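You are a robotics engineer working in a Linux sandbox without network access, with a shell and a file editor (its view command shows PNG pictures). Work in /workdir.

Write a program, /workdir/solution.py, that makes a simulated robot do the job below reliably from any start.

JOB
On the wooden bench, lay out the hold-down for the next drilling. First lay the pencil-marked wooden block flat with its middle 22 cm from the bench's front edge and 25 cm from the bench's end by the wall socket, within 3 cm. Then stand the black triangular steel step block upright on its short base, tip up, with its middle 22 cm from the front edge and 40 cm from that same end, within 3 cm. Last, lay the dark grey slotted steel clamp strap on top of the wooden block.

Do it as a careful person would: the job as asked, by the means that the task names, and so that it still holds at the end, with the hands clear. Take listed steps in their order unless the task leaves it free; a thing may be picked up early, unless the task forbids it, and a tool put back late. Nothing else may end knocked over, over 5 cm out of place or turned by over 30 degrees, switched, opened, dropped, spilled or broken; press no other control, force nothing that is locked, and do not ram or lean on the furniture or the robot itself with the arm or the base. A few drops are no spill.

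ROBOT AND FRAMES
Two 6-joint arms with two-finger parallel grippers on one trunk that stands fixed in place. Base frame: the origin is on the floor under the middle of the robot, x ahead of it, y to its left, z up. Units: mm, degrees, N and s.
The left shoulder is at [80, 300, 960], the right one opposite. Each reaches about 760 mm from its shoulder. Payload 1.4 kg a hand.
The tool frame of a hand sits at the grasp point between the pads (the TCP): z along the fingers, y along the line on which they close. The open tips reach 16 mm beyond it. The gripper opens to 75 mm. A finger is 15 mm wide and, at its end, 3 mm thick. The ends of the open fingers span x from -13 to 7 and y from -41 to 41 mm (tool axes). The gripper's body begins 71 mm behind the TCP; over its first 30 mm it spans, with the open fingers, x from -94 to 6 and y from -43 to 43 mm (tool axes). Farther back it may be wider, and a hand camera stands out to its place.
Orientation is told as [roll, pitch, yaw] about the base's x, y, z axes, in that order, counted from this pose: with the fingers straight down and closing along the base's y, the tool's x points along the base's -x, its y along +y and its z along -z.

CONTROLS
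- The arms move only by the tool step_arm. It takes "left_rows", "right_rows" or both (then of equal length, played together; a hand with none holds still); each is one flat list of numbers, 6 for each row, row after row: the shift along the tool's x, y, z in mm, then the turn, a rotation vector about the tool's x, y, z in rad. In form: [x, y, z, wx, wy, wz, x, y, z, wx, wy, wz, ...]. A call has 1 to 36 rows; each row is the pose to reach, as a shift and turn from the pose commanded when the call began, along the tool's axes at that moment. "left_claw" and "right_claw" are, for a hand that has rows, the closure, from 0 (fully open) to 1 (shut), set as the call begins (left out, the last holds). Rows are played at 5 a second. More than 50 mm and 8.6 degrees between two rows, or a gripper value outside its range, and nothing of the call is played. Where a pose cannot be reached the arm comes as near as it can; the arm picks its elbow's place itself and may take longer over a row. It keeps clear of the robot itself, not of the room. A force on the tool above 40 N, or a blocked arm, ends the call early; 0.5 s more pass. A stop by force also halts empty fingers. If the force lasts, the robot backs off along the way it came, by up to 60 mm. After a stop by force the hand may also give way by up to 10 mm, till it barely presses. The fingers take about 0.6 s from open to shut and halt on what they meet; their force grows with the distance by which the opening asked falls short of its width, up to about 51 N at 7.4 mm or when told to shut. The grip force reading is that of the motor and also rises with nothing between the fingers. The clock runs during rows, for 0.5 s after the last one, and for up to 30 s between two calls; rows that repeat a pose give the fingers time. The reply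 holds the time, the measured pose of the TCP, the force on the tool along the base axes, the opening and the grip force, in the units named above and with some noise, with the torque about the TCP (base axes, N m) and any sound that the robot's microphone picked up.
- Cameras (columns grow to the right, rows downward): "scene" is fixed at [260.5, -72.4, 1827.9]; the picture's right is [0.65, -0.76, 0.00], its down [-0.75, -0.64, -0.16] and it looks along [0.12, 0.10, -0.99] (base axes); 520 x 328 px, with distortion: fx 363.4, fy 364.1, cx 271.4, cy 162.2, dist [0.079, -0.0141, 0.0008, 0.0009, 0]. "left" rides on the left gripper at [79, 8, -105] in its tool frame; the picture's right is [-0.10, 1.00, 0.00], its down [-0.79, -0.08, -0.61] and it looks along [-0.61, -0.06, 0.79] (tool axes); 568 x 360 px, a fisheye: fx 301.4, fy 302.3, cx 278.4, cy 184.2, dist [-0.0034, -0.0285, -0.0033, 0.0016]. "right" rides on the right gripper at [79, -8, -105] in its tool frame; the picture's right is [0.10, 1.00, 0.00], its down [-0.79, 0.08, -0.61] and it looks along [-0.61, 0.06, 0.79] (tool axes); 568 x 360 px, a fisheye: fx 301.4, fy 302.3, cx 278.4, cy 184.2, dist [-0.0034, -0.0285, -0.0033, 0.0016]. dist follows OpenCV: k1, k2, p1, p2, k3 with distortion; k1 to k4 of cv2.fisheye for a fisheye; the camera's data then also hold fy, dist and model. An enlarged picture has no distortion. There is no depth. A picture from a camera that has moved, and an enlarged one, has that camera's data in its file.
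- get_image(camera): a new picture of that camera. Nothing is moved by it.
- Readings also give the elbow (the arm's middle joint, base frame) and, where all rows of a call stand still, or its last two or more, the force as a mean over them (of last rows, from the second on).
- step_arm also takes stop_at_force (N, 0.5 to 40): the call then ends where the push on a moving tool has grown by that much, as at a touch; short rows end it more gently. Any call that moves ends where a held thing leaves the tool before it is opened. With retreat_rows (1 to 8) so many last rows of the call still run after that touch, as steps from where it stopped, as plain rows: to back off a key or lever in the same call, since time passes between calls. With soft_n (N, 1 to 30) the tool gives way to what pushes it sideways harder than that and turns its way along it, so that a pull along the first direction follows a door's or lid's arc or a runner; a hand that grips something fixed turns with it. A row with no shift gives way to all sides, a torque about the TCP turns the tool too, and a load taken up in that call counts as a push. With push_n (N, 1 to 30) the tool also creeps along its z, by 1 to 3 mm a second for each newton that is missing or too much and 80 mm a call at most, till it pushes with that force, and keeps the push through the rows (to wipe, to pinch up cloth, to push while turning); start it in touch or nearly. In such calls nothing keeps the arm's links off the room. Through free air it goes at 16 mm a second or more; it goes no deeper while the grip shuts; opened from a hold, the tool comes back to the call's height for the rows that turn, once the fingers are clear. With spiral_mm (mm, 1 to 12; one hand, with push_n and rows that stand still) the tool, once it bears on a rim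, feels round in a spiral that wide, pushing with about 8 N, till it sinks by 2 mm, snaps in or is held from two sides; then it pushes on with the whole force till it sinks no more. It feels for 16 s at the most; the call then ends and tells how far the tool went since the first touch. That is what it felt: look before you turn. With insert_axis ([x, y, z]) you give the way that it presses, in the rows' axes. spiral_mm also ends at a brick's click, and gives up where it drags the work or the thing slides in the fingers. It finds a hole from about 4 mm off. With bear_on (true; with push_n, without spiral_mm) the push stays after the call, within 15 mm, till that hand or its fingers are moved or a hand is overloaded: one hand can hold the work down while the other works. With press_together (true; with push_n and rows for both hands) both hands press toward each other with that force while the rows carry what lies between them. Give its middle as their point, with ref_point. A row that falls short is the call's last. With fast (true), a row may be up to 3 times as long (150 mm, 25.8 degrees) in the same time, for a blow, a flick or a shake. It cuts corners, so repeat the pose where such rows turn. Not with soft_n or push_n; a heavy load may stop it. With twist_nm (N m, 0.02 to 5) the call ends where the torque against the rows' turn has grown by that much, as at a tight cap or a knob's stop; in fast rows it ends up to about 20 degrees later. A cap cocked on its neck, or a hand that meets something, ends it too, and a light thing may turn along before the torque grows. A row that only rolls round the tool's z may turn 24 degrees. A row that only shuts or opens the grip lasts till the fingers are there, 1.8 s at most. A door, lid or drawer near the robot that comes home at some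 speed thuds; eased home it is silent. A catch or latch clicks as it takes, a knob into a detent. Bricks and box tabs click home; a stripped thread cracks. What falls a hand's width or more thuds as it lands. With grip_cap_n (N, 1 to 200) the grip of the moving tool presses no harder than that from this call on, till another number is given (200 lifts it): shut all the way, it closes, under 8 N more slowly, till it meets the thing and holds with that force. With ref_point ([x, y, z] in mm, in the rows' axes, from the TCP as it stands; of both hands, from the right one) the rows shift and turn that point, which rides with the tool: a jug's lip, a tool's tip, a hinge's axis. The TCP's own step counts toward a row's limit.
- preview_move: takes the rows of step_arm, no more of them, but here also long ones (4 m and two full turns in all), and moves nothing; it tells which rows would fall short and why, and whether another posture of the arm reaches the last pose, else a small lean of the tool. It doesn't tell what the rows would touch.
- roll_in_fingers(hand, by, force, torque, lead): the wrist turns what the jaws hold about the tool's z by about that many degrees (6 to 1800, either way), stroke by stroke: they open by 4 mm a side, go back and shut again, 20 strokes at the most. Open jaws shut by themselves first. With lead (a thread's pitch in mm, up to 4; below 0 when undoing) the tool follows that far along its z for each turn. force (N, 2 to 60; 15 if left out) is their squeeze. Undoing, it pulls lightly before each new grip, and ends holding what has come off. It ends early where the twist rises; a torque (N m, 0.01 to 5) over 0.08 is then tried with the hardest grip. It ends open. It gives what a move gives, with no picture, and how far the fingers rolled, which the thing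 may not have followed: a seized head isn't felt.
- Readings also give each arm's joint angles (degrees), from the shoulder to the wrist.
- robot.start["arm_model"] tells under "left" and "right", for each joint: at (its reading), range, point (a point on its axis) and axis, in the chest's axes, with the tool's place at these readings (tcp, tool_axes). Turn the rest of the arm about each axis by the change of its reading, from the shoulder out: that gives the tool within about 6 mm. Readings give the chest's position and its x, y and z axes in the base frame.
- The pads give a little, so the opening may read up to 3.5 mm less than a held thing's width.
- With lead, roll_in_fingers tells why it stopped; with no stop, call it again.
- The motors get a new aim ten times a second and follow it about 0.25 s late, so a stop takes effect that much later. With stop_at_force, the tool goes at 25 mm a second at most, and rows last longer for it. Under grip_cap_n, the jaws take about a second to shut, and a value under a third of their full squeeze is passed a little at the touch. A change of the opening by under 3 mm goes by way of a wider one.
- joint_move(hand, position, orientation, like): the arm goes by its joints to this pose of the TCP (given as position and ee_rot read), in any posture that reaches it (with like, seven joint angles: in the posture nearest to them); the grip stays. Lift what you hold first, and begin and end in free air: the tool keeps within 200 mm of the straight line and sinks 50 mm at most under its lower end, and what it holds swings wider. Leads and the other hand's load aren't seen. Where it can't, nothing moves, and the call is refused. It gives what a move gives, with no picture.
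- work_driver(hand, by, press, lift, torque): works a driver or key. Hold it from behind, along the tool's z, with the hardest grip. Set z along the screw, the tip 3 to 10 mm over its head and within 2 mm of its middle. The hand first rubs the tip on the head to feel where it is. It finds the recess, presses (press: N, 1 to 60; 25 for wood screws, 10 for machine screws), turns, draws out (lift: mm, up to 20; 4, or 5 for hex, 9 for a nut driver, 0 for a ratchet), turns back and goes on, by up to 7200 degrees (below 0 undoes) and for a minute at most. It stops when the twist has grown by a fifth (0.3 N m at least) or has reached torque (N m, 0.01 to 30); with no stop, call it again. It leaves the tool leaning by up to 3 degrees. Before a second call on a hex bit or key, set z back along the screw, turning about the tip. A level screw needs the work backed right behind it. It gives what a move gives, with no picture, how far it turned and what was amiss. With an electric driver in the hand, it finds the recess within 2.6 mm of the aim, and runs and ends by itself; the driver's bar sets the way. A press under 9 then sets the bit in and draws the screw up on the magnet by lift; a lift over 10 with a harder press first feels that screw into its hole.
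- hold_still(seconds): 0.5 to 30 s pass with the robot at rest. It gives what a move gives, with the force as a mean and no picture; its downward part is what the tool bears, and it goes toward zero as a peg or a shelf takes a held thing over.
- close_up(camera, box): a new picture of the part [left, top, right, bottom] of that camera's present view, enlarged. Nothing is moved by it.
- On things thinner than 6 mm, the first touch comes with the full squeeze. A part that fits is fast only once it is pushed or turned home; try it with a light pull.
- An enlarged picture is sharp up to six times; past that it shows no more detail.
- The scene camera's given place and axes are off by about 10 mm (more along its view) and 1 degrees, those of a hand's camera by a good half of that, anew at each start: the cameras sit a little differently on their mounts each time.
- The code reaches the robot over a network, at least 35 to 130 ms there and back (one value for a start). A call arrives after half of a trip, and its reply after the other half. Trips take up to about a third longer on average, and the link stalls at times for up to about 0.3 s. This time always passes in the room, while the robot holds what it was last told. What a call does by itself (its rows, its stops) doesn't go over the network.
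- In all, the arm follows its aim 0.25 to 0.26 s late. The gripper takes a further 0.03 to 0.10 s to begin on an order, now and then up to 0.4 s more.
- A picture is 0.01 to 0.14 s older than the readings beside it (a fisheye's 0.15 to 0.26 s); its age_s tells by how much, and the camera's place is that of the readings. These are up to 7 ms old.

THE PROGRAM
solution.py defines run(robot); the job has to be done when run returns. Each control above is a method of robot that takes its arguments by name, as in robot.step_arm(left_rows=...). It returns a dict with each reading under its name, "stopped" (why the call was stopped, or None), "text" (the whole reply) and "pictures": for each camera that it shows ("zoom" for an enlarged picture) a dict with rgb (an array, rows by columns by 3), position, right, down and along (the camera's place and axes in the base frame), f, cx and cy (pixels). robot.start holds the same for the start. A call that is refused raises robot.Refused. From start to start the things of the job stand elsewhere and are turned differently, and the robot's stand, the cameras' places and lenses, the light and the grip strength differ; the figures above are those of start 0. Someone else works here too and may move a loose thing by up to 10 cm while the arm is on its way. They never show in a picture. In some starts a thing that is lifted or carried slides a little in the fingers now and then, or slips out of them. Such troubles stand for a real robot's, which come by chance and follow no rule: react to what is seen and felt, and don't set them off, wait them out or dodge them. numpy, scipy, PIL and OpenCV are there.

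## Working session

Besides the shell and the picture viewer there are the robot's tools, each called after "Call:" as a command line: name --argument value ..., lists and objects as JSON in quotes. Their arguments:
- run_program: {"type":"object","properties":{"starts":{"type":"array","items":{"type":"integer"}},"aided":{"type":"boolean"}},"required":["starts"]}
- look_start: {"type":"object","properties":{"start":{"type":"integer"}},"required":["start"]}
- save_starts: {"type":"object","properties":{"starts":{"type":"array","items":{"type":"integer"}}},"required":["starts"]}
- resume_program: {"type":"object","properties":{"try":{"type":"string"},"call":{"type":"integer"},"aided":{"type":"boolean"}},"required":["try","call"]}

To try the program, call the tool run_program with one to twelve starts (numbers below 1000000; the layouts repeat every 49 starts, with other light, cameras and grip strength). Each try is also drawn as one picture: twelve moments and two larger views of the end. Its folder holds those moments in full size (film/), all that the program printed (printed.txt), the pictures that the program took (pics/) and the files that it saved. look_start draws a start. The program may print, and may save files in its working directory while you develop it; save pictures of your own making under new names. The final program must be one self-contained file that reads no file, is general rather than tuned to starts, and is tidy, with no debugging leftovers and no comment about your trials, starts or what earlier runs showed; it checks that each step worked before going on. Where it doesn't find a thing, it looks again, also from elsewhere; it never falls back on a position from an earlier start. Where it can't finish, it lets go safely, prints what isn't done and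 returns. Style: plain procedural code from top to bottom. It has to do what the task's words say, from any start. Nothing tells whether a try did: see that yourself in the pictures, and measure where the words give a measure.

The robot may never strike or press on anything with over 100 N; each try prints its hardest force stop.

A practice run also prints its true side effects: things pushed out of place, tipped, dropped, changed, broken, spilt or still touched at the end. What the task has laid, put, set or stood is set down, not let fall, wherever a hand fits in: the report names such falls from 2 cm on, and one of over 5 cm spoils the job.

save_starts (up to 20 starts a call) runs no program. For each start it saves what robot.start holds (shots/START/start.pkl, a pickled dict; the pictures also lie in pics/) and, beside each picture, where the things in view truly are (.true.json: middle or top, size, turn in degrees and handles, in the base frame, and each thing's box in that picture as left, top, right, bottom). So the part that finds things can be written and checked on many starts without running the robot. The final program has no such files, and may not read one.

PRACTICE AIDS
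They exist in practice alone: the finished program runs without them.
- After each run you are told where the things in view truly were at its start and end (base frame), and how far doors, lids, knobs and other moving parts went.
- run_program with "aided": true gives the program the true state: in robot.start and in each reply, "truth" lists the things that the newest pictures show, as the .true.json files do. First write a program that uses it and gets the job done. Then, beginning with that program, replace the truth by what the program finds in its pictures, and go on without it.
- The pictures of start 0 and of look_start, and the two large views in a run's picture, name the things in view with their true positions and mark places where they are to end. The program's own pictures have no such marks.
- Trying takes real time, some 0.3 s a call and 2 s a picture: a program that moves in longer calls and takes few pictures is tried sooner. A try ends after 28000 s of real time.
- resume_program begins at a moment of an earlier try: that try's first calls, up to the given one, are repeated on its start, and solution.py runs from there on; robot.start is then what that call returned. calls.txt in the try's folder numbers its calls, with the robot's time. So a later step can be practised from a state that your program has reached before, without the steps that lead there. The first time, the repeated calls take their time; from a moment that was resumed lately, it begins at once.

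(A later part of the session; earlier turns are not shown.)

View /workdir/runs/044_start384/film.png

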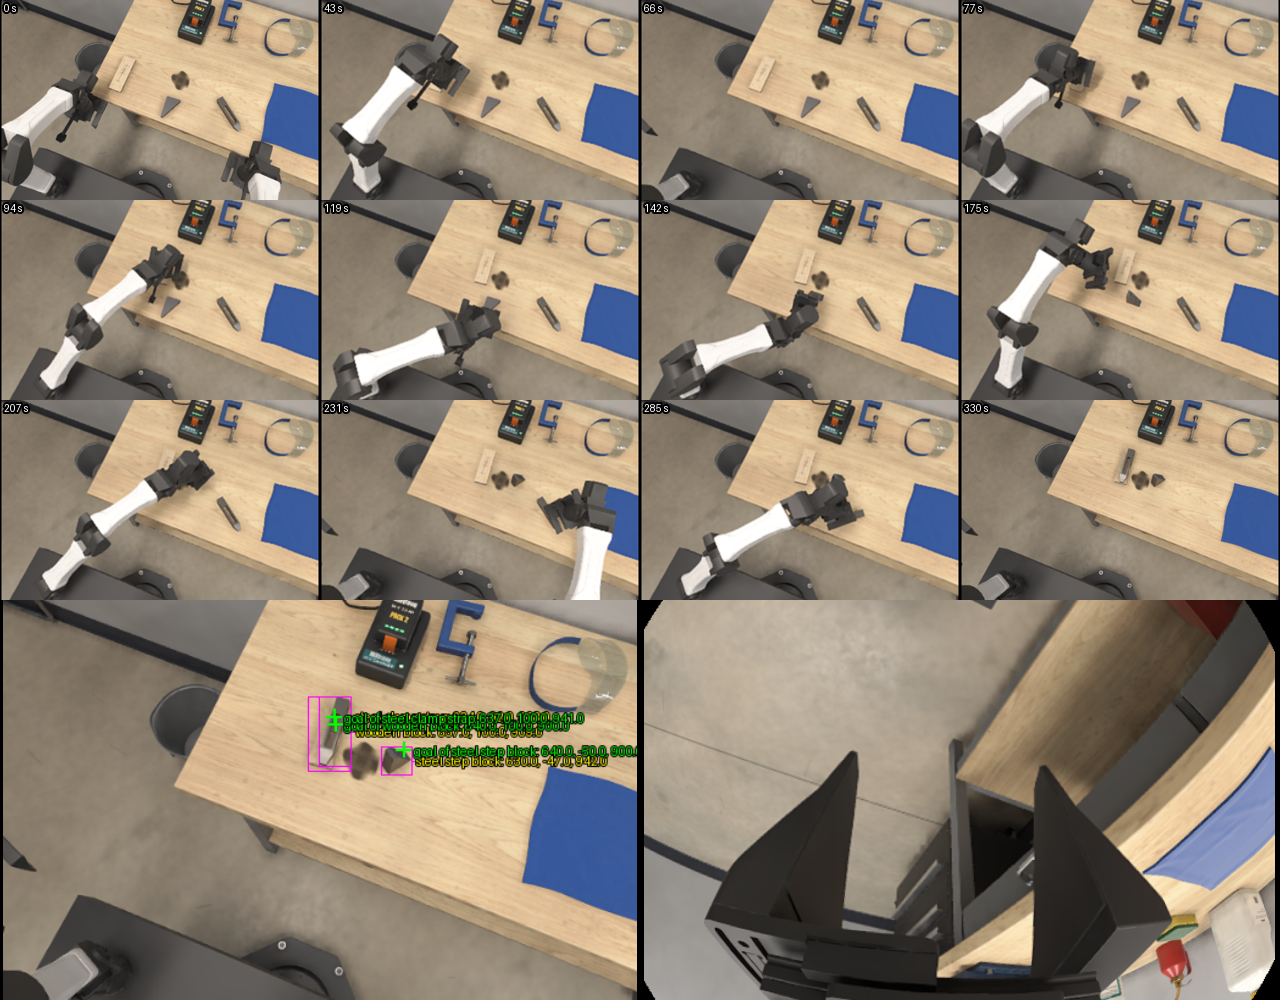

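```bash
cd /workdir; cp solution.py /tmp/solution_v044.py; cat > solution.py <<'E'
def run(robot):
    print(robot.start["text"][:1100])
    print([(t["name"], t.get("centre"), t.get("foot_top_z"), t.get("tilt")) for t in robot.start.get("truth", []) if "step" in t["name"]])
E
```

```text
(no output)
```

Call:
resume_program --try "044_start384" --call 98 --aided true

```text
start 384: the program ran to its end; ended at 200 s after 0 calls; force stops 0; side effects: none; picture: runs/045_start384/film.png
truly, at the start (base frame, mm): wooden block middle [542.0, 247.0, 909.0], turned 0.0 degrees; side bench top top [743.0, -400.0, 900.0], turned -90.0 degrees; steel step block middle [478.0, 13.0, 913.0], turned -176.0 degrees; steel clamp strap middle [543.0, -204.0, 910.0], turned 141.0 degrees; microfibre cloth middle [620.0, -458.0, 903.0], its own corners [[501.0, -592.0, 903.0], [744.0, -579.0, 904.0], [734.0, -333.0, 903.0], [490.0, -345.0, 904.0]], 100% lying open; spare cap screw middle [518.0, -640.0, 916.0], turned 0.0 degrees; left side bench drawer middle [616.0, -71.0, 778.0], slid to 0.0 (shut 0.0, open 415.0)
truly, at the end (base frame, mm): wooden block middle [637.0, 99.0, 909.0], turned 6.0 degrees; side bench top top [743.0, -400.0, 900.0], turned -90.0 degrees; steel step block middle [626.0, -45.0, 943.0], turned -125.0 degrees; steel clamp strap middle [543.0, -204.0, 910.0], turned 141.0 degrees; left side bench drawer middle [616.0, -71.0, 778.0], slid to 0.0 (shut 0.0, open 415.0); pack two catch middle [832.0, 50.0, 973.0], turned to -0.0 degrees (shut 0.0, open 9.0); battery charger middle [868.0, 50.0, 929.0], turned -90.0 degrees; g clamp screw middle [886.0, -107.0, 912.0], turned to -0.0 degrees (shut 5000.0, open 0.0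); drill battery middle [888.0, 50.0, 975.0], turned -90.0 degrees; g clamp pad middle [960.0, -99.0, 912.0], slid to -0.0 (shut -25.0, open 42.0); g clamp middle [967.0, -71.0, 912.0], turned 6.0 degrees; microfibre cloth middle [620.0, -458.0, 903.0], its own corners [[501.0, -592.0, 903.0], [744.0, -579.0, 904.0], [734.0, -333.0, 903.0], [490.0, -345.0, 904.0]], 100% lying open; safety goggles middle [928.0, -320.0, 937.0], turned 12.0 degrees
truly, parts that move: left side bench drawer slides from 0 (shut) to 415 (open) mm: 0 at the start, 0 to 0 on the way, 0 at the end; pack two catch turns from 0 (shut) to 9 (open) degrees: -0 at the start, -0 to -0 on the way, -0 at the end; g clamp screw turns from 5000 (shut) to 0 (open) degrees: -0 at the start, -0 to -0 on the way, -0 at the end; g clamp pad slides from -25 (shut) to 42 (open) mm: -0 at the start, -0 to -0 on the way, -0 at the end
t: 199.6
left_position: [619.4, -49.1, 968.8]
left_ee_rot: [2.6, -56.0, -38.1]
left_wrist_force: [0.1, -0.1, -0.3]
left_wrist_torque: [-0.05, -0.13, 0.0]
left_grip_width: 25.2
left_grasp_force: 51.1
left_joint angles: [31.5, 54.1, 0.0, 44.1, 25.9, 87.1, -3.7]
left_elbow: [259.1, 177.8, 1114.9]
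right_position: [140.4, -480.8, 1018.0]
right_ee_rot: [0.2, -8.5, -66.2]
right_wrist_force: [-0.6, -0.3, -0.6]
right_wrist_torque: [0.0, -0.01, -0.02]
right_grip_width: 75.0
right_grasp_force: 0.1
right_joint angles: [-66.2, -13.6, 0.0, 107.0, 78.1, 89.8, -0.1]
right_elbow: [42.9, -261.1, 1216.8]
left joints allow a turn about the tool's z of: [110.0, -120.0]
chest position: [0.1, 0.1, 959.9]
chest axes: [[1.0, 0.0, -0.0001], [0.0, 1.0, 0.0], [0.0001, 0.0, 1.0]]
stops so far: 1
stopped in row 2 (left hand): the arm was blocked; the commanded pose is now the measured one
[('steel step block', [626.0, -45.0, 943.0], [900.0, 985.0], 1)]
```

```bash
cd /workdir; cp /tmp/solution_v044.py solution.py; cmp solution.py runs/044_start384/solution.py && echo restored
```

```text
restored
```

Call:
run_program --starts '[389,390,391,393,406,358,359,360,361,362,363,364]' --aided false

```text
start 389: the program ran to its end; ended at 416 s after 239 calls; force stops 0; side effects: none; picture: runs/046_start389/film.png
truly, at the start (base frame, mm): wooden block middle [457.0, 150.0, 909.0], turned 0.0 degrees; side bench top top [693.0, -450.0, 900.0], turned -90.0 degrees; steel step block middle [428.0, -37.0, 913.0], turned -176.0 degrees; steel clamp strap middle [478.0, -168.0, 910.0], turned -162.0 degrees; left side bench drawer middle [566.0, -121.0, 778.0], slid to 0.0 (shut 0.0, open 415.0); microfibre cloth middle [570.0, -508.0, 903.0], its own corners [[451.0, -642.0, 903.0], [694.0, -629.0, 904.0], [684.0, -383.0, 903.0], [440.0, -395.0, 904.0]], 100% lying open; spare cap screw middle [468.0, -690.0, 916.0], turned 0.0 degrees
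truly, at the end (base frame, mm): wooden block middle [590.0, 47.0, 909.0], turned 6.0 degrees; side bench top top [693.0, -450.0, 900.0], turned -90.0 degrees; steel step block middle [593.0, -110.0, 942.0], turned -117.0 degrees; steel clamp strap middle [590.0, 42.0, 928.0], turned -85.0 degrees; spare cap screw middle [468.0, -690.0, 916.0], turned 0.0 degrees; microfibre cloth middle [570.0, -508.0, 903.0], its own corners [[451.0, -642.0, 903.0], [694.0, -629.0, 904.0], [684.0, -383.0, 903.0], [440.0, -395.0, 904.0]], 100% lying open
truly, parts that move: left side bench drawer slides from 0 (shut) to 415 (open) mm: 0 at the start, 0 to 0 on the way, 0 at the end; pack two catch turns from 0 (shut) to 9 (open) degrees: -0 at the start, -0 to -0 on the way, -0 at the end; g clamp screw turns from 5000 (shut) to 0 (open) degrees: -0 at the start, -0 to -0 on the way, -0 at the end; g clamp pad slides from -25 (shut) to 42 (open) mm: -0 at the start, -0 to -0 on the way, -0 at the end
Trouble: the step block is no longer where it was
Trouble: stopped in row 9 (left hand): the held thing left the tool; the commanded pose is now the measured one
Done: the block, the step block and the strap are in their places.

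start 390: the program ran to its end; ended at 303 s after 168 calls; force stops 0; side effects: none; picture: runs/046_start390/film.png
truly, at the start (base frame, mm): wooden block middle [523.0, 156.0, 909.0], turned 0.0 degrees; side bench top top [693.0, -450.0, 900.0], turned -90.0 degrees; steel step block middle [428.0, -37.0, 913.0], turned -176.0 degrees; steel clamp strap middle [531.0, -199.0, 910.0], turned 102.0 degrees; left side bench drawer middle [566.0, -121.0, 778.0], slid to 0.0 (shut 0.0, open 415.0); microfibre cloth middle [570.0, -508.0, 903.0], its own corners [[451.0, -642.0, 903.0], [694.0, -629.0, 904.0], [684.0, -383.0, 903.0], [440.0, -395.0, 904.0]], 100% lying open; spare cap screw middle [468.0, -690.0, 916.0], turned 0.0 degrees
truly, at the end (base frame, mm): wooden block middle [588.0, 47.0, 909.0], turned 6.0 degrees; side bench top top [693.0, -450.0, 900.0], turned -90.0 degrees; steel step block middle [582.0, -104.0, 942.0], turned 111.0 degrees; steel clamp strap middle [572.0, 42.0, 928.0], turned 101.0 degrees
truly, parts that move: left side bench drawer slides from 0 (shut) to 415 (open) mm: 0 at the start, 0 to 0 on the way, 0 at the end; pack two catch turns from 0 (shut) to 9 (open) degrees: -0 at the start, -0 to -0 on the way, -0 at the end; g clamp screw turns from 5000 (shut) to 0 (open) degrees: -0 at the start, -0 to -0 on the way, -0 at the end; g clamp pad slides from -25 (shut) to 42 (open) mm: -0 at the start, -0 to -0 on the way, -0 at the end
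Trouble: the clamp strap is no longer where it was
Done: the block, the step block and the strap are in their places.

start 391: the program ran to its end; ended at 276 s after 147 calls; force stops 0; side effects: none; picture: runs/046_start391/film.png
truly, at the start (base frame, mm): wooden block middle [526.0, 134.0, 909.0], turned 0.0 degrees; side bench top top [693.0, -500.0, 900.0], turned -90.0 degrees; steel step block middle [428.0, -87.0, 913.0], turned -176.0 degrees; steel clamp strap middle [418.0, -290.0, 910.0], turned 99.0 degrees; left side bench drawer middle [566.0, -171.0, 778.0], slid to 0.0 (shut 0.0, open 415.0); microfibre cloth middle [570.0, -558.0, 903.0], its own corners [[451.0, -692.0, 903.0], [694.0, -679.0, 904.0], [684.0, -433.0, 903.0], [440.0, -445.0, 904.0]], 100% lying open
truly, at the end (base frame, mm): wooden block middle [590.0, -2.0, 909.0], turned 0.0 degrees; side bench top top [693.0, -500.0, 900.0], turned -90.0 degrees; steel step block middle [587.0, -150.0, 942.0], turned 104.0 degrees; steel clamp strap middle [591.0, -4.0, 928.0], turned 90.0 degrees; spare cap screw middle [468.0, -740.0, 916.0], turned 0.0 degrees; microfibre cloth middle [570.0, -558.0, 903.0], its own corners [[451.0, -692.0, 903.0], [694.0, -679.0, 904.0], [684.0, -433.0, 903.0], [440.0, -445.0, 904.0]], 100% lying open
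truly, parts that move: left side bench drawer slides from 0 (shut) to 415 (open) mm: 0 at the start, 0 to 0 on the way, 0 at the end; pack two catch turns from 0 (shut) to 9 (open) degrees: -0 at the start, -0 to -0 on the way, -0 at the end; g clamp screw turns from 5000 (shut) to 0 (open) degrees: -0 at the start, -0 to -0 on the way, -0 at the end; g clamp pad slides from -25 (shut) to 42 (open) mm: -0 at the start, -0 to -0 on the way, -0 at the end
Done: the block, the step block and the strap are in their places.

start 393: the program ran to its end; ended at 373 s after 212 calls; force stops 0; side effects: none; picture: runs/046_start393/film.png
truly, at the start (base frame, mm): wooden block middle [576.0, 277.0, 909.0], turned 0.0 degrees; side bench top top [743.0, -400.0, 900.0], turned -90.0 degrees; steel step block middle [478.0, 13.0, 913.0], turned -176.0 degrees; steel clamp strap middle [507.0, -242.0, 910.0], turned -126.0 degrees; microfibre cloth middle [620.0, -458.0, 903.0], its own corners [[501.0, -592.0, 903.0], [744.0, -579.0, 904.0], [734.0, -333.0, 903.0], [490.0, -345.0, 904.0]], 100% lying open; left side bench drawer middle [616.0, -71.0, 778.0], slid to 0.0 (shut 0.0, open 415.0); spare cap screw middle [518.0, -640.0, 916.0], turned 0.0 degrees
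truly, at the end (base frame, mm): wooden block middle [634.0, 97.0, 909.0], turned 5.0 degrees; side bench top top [743.0, -400.0, 900.0], turned -90.0 degrees; steel step block middle [633.0, -52.0, 942.0], turned -119.0 degrees; steel clamp strap middle [643.0, 88.0, 928.0], turned -84.0 degrees; spare cap screw middle [518.0, -640.0, 916.0], turned 0.0 degrees
truly, parts that move: left side bench drawer slides from 0 (shut) to 415 (open) mm: 0 at the start, 0 to 0 on the way, 0 at the end; pack two catch turns from 0 (shut) to 9 (open) degrees: -0 at the start, -0 to -0 on the way, -0 at the end; g clamp screw turns from 5000 (shut) to 0 (open) degrees: -0 at the start, -0 to -0 on the way, -0 at the end; g clamp pad slides from -25 (shut) to 42 (open) mm: -0 at the start, -0 to -0 on the way, -0 at the end
Trouble: the wooden block slipped out of the fingers
Trouble: stopped in row 11 (right hand): the held thing left the tool; the commanded pose is now the measured one
Done: the block, the step block and the strap are in their places.

start 406: the program ran to its end; ended at 314 s after 166 calls; force stops 0; side effects: none; picture: runs/046_start406/film.png
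truly, at the start (base frame, mm): wooden block middle [500.0, 152.0, 909.0], turned 0.0 degrees; side bench top top [693.0, -450.0, 900.0], turned -90.0 degrees; steel step block middle [428.0, -37.0, 913.0], turned -176.0 degrees; steel clamp strap middle [628.0, -297.0, 910.0], turned -42.0 degrees; left side bench drawer middle [566.0, -121.0, 778.0], slid to 0.0 (shut 0.0, open 415.0); microfibre cloth middle [570.0, -508.0, 903.0], its own corners [[451.0, -642.0, 903.0], [694.0, -629.0, 904.0], [684.0, -383.0, 903.0], [440.0, -395.0, 904.0]], 100% lying open; spare cap screw middle [468.0, -690.0, 916.0], turned 0.0 degrees
truly, at the end (base frame, mm): wooden block middle [589.0, 45.0, 909.0], turned 5.0 degrees; side bench top top [693.0, -450.0, 900.0], turned -90.0 degrees; steel step block middle [590.0, -102.0, 942.0], turned 111.0 degrees; steel clamp strap middle [588.0, 46.0, 928.0], turned -79.0 degrees; spare cap screw middle [468.0, -690.0, 916.0], turned 0.0 degrees; microfibre cloth middle [570.0, -508.0, 903.0], its own corners [[451.0, -642.0, 903.0], [694.0, -629.0, 904.0], [684.0, -383.0, 903.0], [440.0, -395.0, 904.0]], 100% lying open
truly, parts that move: left side bench drawer slides from 0 (shut) to 415 (open) mm: 0 at the start, 0 to 0 on the way, 0 at the end; pack two catch turns from 0 (shut) to 9 (open) degrees: -0 at the start, -0 to -0 on the way, -0 at the end; g clamp screw turns from 5000 (shut) to 0 (open) degrees: -0 at the start, -0 to -0 on the way, -0 at the end
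Trouble: the wooden block is no longer where it was
Done: the block, the step block and the strap are in their places.

start 358: the program ran to its end; ended at 316 s after 168 calls; force stops 0; side effects: none; picture: runs/046_start358/film.png
truly, at the start (base frame, mm): wooden block middle [519.0, 158.0, 909.0], turned 0.0 degrees; side bench top top [693.0, -450.0, 900.0], turned -90.0 degrees; steel step block middle [428.0, -37.0, 913.0], turned -176.0 degrees; steel clamp strap middle [598.0, -238.0, 910.0], turned 28.0 degrees; left side bench drawer middle [566.0, -121.0, 778.0], slid to 0.0 (shut 0.0, open 415.0); microfibre cloth middle [570.0, -508.0, 903.0], its own corners [[451.0, -642.0, 903.0], [694.0, -629.0, 904.0], [684.0, -383.0, 903.0], [440.0, -395.0, 904.0]], 100% lying open; spare cap screw middle [468.0, -690.0, 916.0], turned 0.0 degrees
truly, at the end (base frame, mm): wooden block middle [592.0, 45.0, 909.0], turned 6.0 degrees; side bench top top [693.0, -450.0, 900.0], turned -90.0 degrees; steel step block middle [584.0, -102.0, 942.0], turned 124.0 degrees; steel clamp strap middle [592.0, 40.0, 928.0], turned 96.0 degrees; spare cap screw middle [468.0, -690.0, 916.0], turned 0.0 degrees; microfibre cloth middle [570.0, -508.0, 903.0], its own corners [[451.0, -642.0, 903.0], [694.0, -629.0, 904.0], [684.0, -383.0, 903.0], [440.0, -395.0, 904.0]], 100% lying open
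truly, parts that move: left side bench drawer slides from 0 (shut) to 415 (open) mm: 0 at the start, 0 to 0 on the way, 0 at the end; pack two catch turns from 0 (shut) to 9 (open) degrees: -0 at the start, -0 to -0 on the way, -0 at the end; g clamp screw turns from 5000 (shut) to 0 (open) degrees: -0 at the start, -0 to -0 on the way, -0 at the end; g clamp pad slides from -25 (shut) to 42 (open) mm: -0 at the start, -0 to -0 on the way, -0 at the end
Done: the block, the step block and the strap are in their places.

start 359: the program ran to its end; ended at 303 s after 138 calls; force stops 0; side effects: none; picture: runs/046_start359/film.png
truly, at the start (base frame, mm): wooden block middle [439.0, 67.0, 909.0], turned 0.0 degrees; side bench top top [643.0, -500.0, 900.0], turned -90.0 degrees; steel step block middle [378.0, -87.0, 913.0], turned -176.0 degrees; steel clamp strap middle [614.0, -249.0, 910.0], turned 48.0 degrees; microfibre cloth middle [520.0, -558.0, 903.0], its own corners [[401.0, -692.0, 903.0], [644.0, -679.0, 904.0], [634.0, -433.0, 903.0], [390.0, -445.0, 904.0]], 100% lying open; spare cap screw middle [418.0, -740.0, 916.0], turned 0.0 degrees
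truly, at the end (base frame, mm): wooden block middle [537.0, -1.0, 909.0], turned 7.0 degrees; side bench top top [643.0, -500.0, 900.0], turned -90.0 degrees; steel step block middle [536.0, -148.0, 942.0], turned 133.0 degrees; steel clamp strap middle [535.0, 2.0, 928.0], turned 97.0 degrees; spare cap screw middle [418.0, -740.0, 916.0], turned 0.0 degrees; microfibre cloth middle [520.0, -558.0, 903.0], its own corners [[401.0, -692.0, 903.0], [644.0, -679.0, 904.0], [634.0, -433.0, 903.0], [390.0, -445.0, 904.0]], 100% lying open
truly, parts that move: pack two catch turns from 0 (shut) to 9 (open) degrees: -0 at the start, -0 to -0 on the way, -0 at the end; left side bench drawer slides from 0 (shut) to 415 (open) mm: 0 at the start, 0 to 0 on the way, 0 at the end; g clamp screw turns from 5000 (shut) to 0 (open) degrees: -0 at the start, -0 to -0 on the way, -0 at the end; g clamp pad slides from -25 (shut) to 42 (open) mm: -0 at the start, -0 to -0 on the way, -0 at the end
Done: the block, the step block and the strap are in their places.

start 360: the program ran to its end; ended at 343 s after 177 calls; force stops 0; side effects: none; picture: runs/046_start360/film.png
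truly, at the start (base frame, mm): wooden block middle [521.0, 88.0, 909.0], turned 0.0 degrees; side bench top top [693.0, -500.0, 900.0], turned -90.0 degrees; steel step block middle [428.0, -87.0, 913.0], turned -176.0 degrees; steel clamp strap middle [550.0, -229.0, 910.0], turned 109.0 degrees; left side bench drawer middle [566.0, -171.0, 778.0], slid to 0.0 (shut 0.0, open 415.0); microfibre cloth middle [570.0, -558.0, 903.0], its own corners [[451.0, -692.0, 903.0], [694.0, -679.0, 904.0], [684.0, -433.0, 903.0], [440.0, -445.0, 904.0]], 100% lying open
truly, at the end (base frame, mm): wooden block middle [589.0, -1.0, 909.0], turned 0.0 degrees; side bench top top [693.0, -500.0, 900.0], turned -90.0 degrees; steel step block middle [587.0, -152.0, 942.0], turned 114.0 degrees; steel clamp strap middle [591.0, 2.0, 928.0], turned 91.0 degrees; microfibre cloth middle [570.0, -558.0, 903.0], its own corners [[451.0, -692.0, 903.0], [694.0, -679.0, 904.0], [684.0, -433.0, 903.0], [440.0, -445.0, 904.0]], 100% lying open
truly, parts that move: left side bench drawer slides from 0 (shut) to 415 (open) mm: 0 at the start, 0 to 0 on the way, 0 at the end; pack two catch turns from 0 (shut) to 9 (open) degrees: -0 at the start, -0 to -0 on the way, -0 at the end; g clamp screw turns from 5000 (shut) to 0 (open) degrees: -0 at the start, -0 to -0 on the way, -0 at the end; g clamp pad slides from -25 (shut) to 42 (open) mm: -0 at the start, -0 to -0 on the way, -0 at the end
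Trouble: the step block is no longer where it was
Done: the block, the step block and the strap are in their places.

start 361: the program ran to its end; ended at 476 s after 256 calls; force stops 0; side effects: none; picture: runs/046_start361/film.png
truly, at the start (base frame, mm): wooden block middle [556.0, 191.0, 909.0], turned 0.0 degrees; side bench top top [743.0, -500.0, 900.0], turned -90.0 degrees; steel step block middle [478.0, -87.0, 913.0], turned -176.0 degrees; steel clamp strap middle [579.0, -253.0, 910.0], turned -129.0 degrees; left side bench drawer middle [616.0, -171.0, 778.0], slid to 0.0 (shut 0.0, open 415.0); microfibre cloth middle [620.0, -558.0, 903.0], its own corners [[501.0, -692.0, 903.0], [744.0, -679.0, 904.0], [734.0, -433.0, 903.0], [490.0, -445.0, 904.0]], 100% lying open
truly, at the end (base frame, mm): wooden block middle [646.0, -6.0, 909.0], turned -12.0 degrees; side bench top top [743.0, -500.0, 900.0], turned -90.0 degrees; steel step block middle [637.0, -150.0, 942.0], turned 105.0 degrees; steel clamp strap middle [634.0, -10.0, 928.0], turned -108.0 degrees
truly, parts that move: left side bench drawer slides from 0 (shut) to 415 (open) mm: 0 at the start, 0 to 0 on the way, 0 at the end; pack two catch turns from 0 (shut) to 9 (open) degrees: -0 at the start, -0 to -0 on the way, -0 at the end; g clamp screw turns from 5000 (shut) to 0 (open) degrees: -0 at the start, -0 to -0 on the way, -0 at the end; g clamp pad slides from -25 (shut) to 42 (open) mm: -0 at the start, -0 to -0 on the way, -0 at the end
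Trouble: stopped in row 10 (left hand): the held thing left the tool; the commanded pose is now the measured one
Trouble: stopped in row 1 (left hand): the held thing left the tool; the commanded pose is now the measured one
Done: the block, the step block and the strap are in their places.

start 362: the program ran to its end; ended at 385 s after 196 calls; force stops 0; side effects: none; picture: runs/046_start362/film.png
truly, at the start (base frame, mm): wooden block middle [477.0, 206.0, 909.0], turned 0.0 degrees; side bench top top [643.0, -500.0, 900.0], turned -90.0 degrees; steel step block middle [378.0, -87.0, 913.0], turned -176.0 degrees; steel clamp strap middle [578.0, -321.0, 910.0], turned 169.0 degrees; microfibre cloth middle [520.0, -558.0, 903.0], its own corners [[401.0, -692.0, 903.0], [644.0, -679.0, 904.0], [634.0, -433.0, 903.0], [390.0, -445.0, 904.0]], 100% lying open; spare cap screw middle [418.0, -740.0, 916.0], turned 0.0 degrees
truly, at the end (base frame, mm): wooden block middle [537.0, -3.0, 909.0], turned 6.0 degrees; side bench top top [643.0, -500.0, 900.0], turned -90.0 degrees; steel step block middle [536.0, -148.0, 942.0], turned 90.0 degrees; steel clamp strap middle [543.0, -1.0, 928.0], turned 96.0 degrees; spare cap screw middle [418.0, -740.0, 916.0], turned 0.0 degrees; microfibre cloth middle [520.0, -558.0, 903.0], its own corners [[401.0, -692.0, 903.0], [644.0, -679.0, 904.0], [634.0, -433.0, 903.0], [390.0, -445.0, 904.0]], 100% lying open
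truly, parts that move: pack two catch turns from 0 (shut) to 9 (open) degrees: -0 at the start, -0 to -0 on the way, -0 at the end; left side bench drawer slides from 0 (shut) to 415 (open) mm: 0 at the start, 0 to 0 on the way, 0 at the end; g clamp screw turns from 5000 (shut) to 0 (open) degrees: -0 at the start, -0 to -0 on the way, -0 at the end; g clamp pad slides from -25 (shut) to 42 (open) mm: -0 at the start, -0 to -0 on the way, -0 at the end
Trouble: stopped in row 14 (left hand): the held thing left the tool; the commanded pose is now the measured one
Done: the block, the step block and the strap are in their places.

start 363: the program ran to its end; ended at 349 s after 171 calls; force stops 0; side effects: none; picture: runs/046_start363/film.png
truly, at the start (base frame, mm): wooden block middle [505.0, 222.0, 909.0], turned 0.0 degrees; side bench top top [743.0, -450.0, 900.0], turned -90.0 degrees; steel step block middle [478.0, -37.0, 913.0], turned -176.0 degrees; steel clamp strap middle [571.0, -190.0, 910.0], turned 76.0 degrees; left side bench drawer middle [616.0, -121.0, 778.0], slid to 0.0 (shut 0.0, open 415.0); microfibre cloth middle [620.0, -508.0, 903.0], its own corners [[501.0, -642.0, 903.0], [744.0, -629.0, 904.0], [734.0, -383.0, 903.0], [490.0, -395.0, 904.0]], 100% lying open; spare cap screw middle [518.0, -690.0, 916.0], turned 0.0 degrees
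truly, at the end (base frame, mm): wooden block middle [641.0, 48.0, 909.0], turned 0.0 degrees; side bench top top [743.0, -450.0, 900.0], turned -90.0 degrees; steel step block middle [647.0, -96.0, 942.0], turned 85.0 degrees; steel clamp strap middle [637.0, 41.0, 928.0], turned -95.0 degrees; spare cap screw middle [518.0, -690.0, 916.0], turned 0.0 degrees
truly, parts that move: left side bench drawer slides from 0 (shut) to 415 (open) mm: 0 at the start, 0 to 0 on the way, 0 at the end; pack two catch turns from 0 (shut) to 9 (open) degrees: -0 at the start, -0 to -0 on the way, -0 at the end; g clamp screw turns from 5000 (shut) to 0 (open) degrees: -0 at the start, -0 to -0 on the way, -0 at the end; g clamp pad slides from -25 (shut) to 42 (open) mm: -0 at the start, -0 to -0 on the way, -0 at the end
Done: the block, the step block and the strap are in their places.

start 364: the program ran to its end; ended at 280 s after 131 calls; force stops 0; side effects: none; picture: runs/046_start364/film.png
truly, at the start (base frame, mm): wooden block middle [463.0, 110.0, 909.0], turned 0.0 degrees; side bench top top [643.0, -500.0, 900.0], turned -90.0 degrees; steel step block middle [378.0, -87.0, 913.0], turned -176.0 degrees; steel clamp strap middle [533.0, -360.0, 910.0], turned -31.0 degrees; microfibre cloth middle [520.0, -558.0, 903.0], its own corners [[401.0, -692.0, 903.0], [644.0, -679.0, 904.0], [634.0, -433.0, 903.0], [390.0, -445.0, 904.0]], 100% lying open; spare cap screw middle [418.0, -740.0, 916.0], turned 0.0 degrees
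truly, at the end (base frame, mm): wooden block middle [540.0, -2.0, 909.0], turned 6.0 degrees; side bench top top [643.0, -500.0, 900.0], turned -90.0 degrees; steel step block middle [533.0, -155.0, 942.0], turned 134.0 degrees; steel clamp strap middle [547.0, 4.0, 928.0], turned -85.0 degrees; spare cap screw middle [418.0, -740.0, 916.0], turned 0.0 degrees; microfibre cloth middle [520.0, -558.0, 903.0], its own corners [[401.0, -692.0, 903.0], [644.0, -679.0, 904.0], [634.0, -433.0, 903.0], [390.0, -445.0, 904.0]], 100% lying open
truly, parts that move: pack two catch turns from 0 (shut) to 9 (open) degrees: -0 at the start, -0 to -0 on the way, -0 at the end; left side bench drawer slides from 0 (shut) to 415 (open) mm: 0 at the start, 0 to 0 on the way, 0 at the end; g clamp screw turns from 5000 (shut) to 0 (open) degrees: -0 at the start, -0 to -0 on the way, -0 at the end; g clamp pad slides from -25 (shut) to 42 (open) mm: -0 at the start, -0 to -0 on the way, -0 at the end
Done: the block, the step block and the strap are in their places.
```

```bash
cd /workdir && cmp solution.py /tmp/solution_v044.py && echo same && python3 -c "import ast;ast.parse(open('solution.py').read());print('parses')" && wc -l solution.py && grep -n -E "open\(|truth|pickle|imwrite|\.save|np\.load|start[0-9]|TODO|debug" solution.py | head -20; grep -n "#" solution.py | head -80
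```

```text
same
parses
1678 solution.py
17:TOP = 900.0                                      # height of the bench top
19:GOALS = {WOOD: (220, 250), STEP: (220, 400)}     # from the front edge, from the socket's end
27:# ---------------------------------------------------------------- poses
86:# ---------------------------------------------------------------- the arm's geometry
88:# Joints: turn, shoulder, elbow bend, wrist pitch, wrist yaw, roll.
93:STIFFNESS = np.array([80, 80, 80, 10, 10, 10]) * 1e3      # N mm a radian
94:STICKING = np.array([0.15, 0.4, 0.4, 0.4, 0.3, 0.2])      # how far friction holds a joint back
164:# ---------------------------------------------------------------- cameras
166:MAP_CORNER, MAP_SHAPE = np.array([140.0, -540.0]), (760, 1020)      # the top view, 1 mm a pixel
259:# ---------------------------------------------------------------- the bench
261:# The bench is a pose whose origin is its front corner by the wall socket, the left one as seen
262:# from the front; x runs into the bench, and y along the front edge, away from the bench.
263:WORK_DEPTH = 360                                 # how far into the bench things are looked for
347:# ---------------------------------------------------------------- finding the things
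560:# ---------------------------------------------------------------- where a hand truly is
562:# The outline of an open finger as the hand's camera sees it (tool frame), around the metal.
684:# ---------------------------------------------------------------- moving the arms
686:PARKED = np.array([66.0, -14.0, 93.0, 91.5, 0.0, 0.0])      # left arm; out of the scene's way
687:CLEAR = TOP + 110                                # an empty hand travels above this
701:        commanded=pose, command_known=False,     # the pose that the next rows are counted from
842:# ---------------------------------------------------------------- looking
844:FOUND = {WOOD: 0.62, STEP: 0.75, STRAP: 0.72}    # the least match that counts as the thing
845:FOUND_NEAR = {WOOD: 0.43, STEP: 0.55, STRAP: 0.62}      # the same where it was seen just before
846:UNUSUAL = {WOOD: 0.04, STEP: 0.04, STRAP: 0.1}   # what counts against a way of resting but flat
999:    top = without_things(top, job.places)        # so that no thing's edge is taken for a rim
1040:# ---------------------------------------------------------------- planning
1042:SHORT_OF_GOAL = (0, 6, 12, 17)                   # how far a thing may be put short of its goal
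1157:        # Pointing between the shoulders, the block takes the strap lengthwise from either hand.
1263:    costs += job.troubles * np.random.default_rng(job.troubles).random(len(costs))   # try another
1351:        # Lying flat, it swivels only between the very fingertips, best if the hand leans back.
1394:HEEL, ROLL_OPENING = -46.0, 50.0                 # the middle of the strap's solid end
1404:    grips = shift(HEEL - tips[:, 0], 0, 0) @ grips      # beside the slot it would swivel
1406:    hinge = shift(0, -13.5 * up, -10)            # an edge of its underside, so it lands top up
1434:# ---------------------------------------------------------------- handling the things
1498:    restart_from_reading(hand)                   # in opening, the robot may have eased its aim
1543:    # Ease the grip and go on by a stair's depth, so that the fingertip sits well in a stair.
1553:    if off_aim(hand)[2] < -1:                    # it still leans: pull harder
1570:    del job.places[STRAP]                        # it has to be found anew
1587:# ---------------------------------------------------------------- the job
1609:    if job.troubles > 2 and not on_wood(name, job.places[name]):      # try from another place
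1625:        if not plan_to_goal(later, STRAP):       # fetch it while there is room to do so
```

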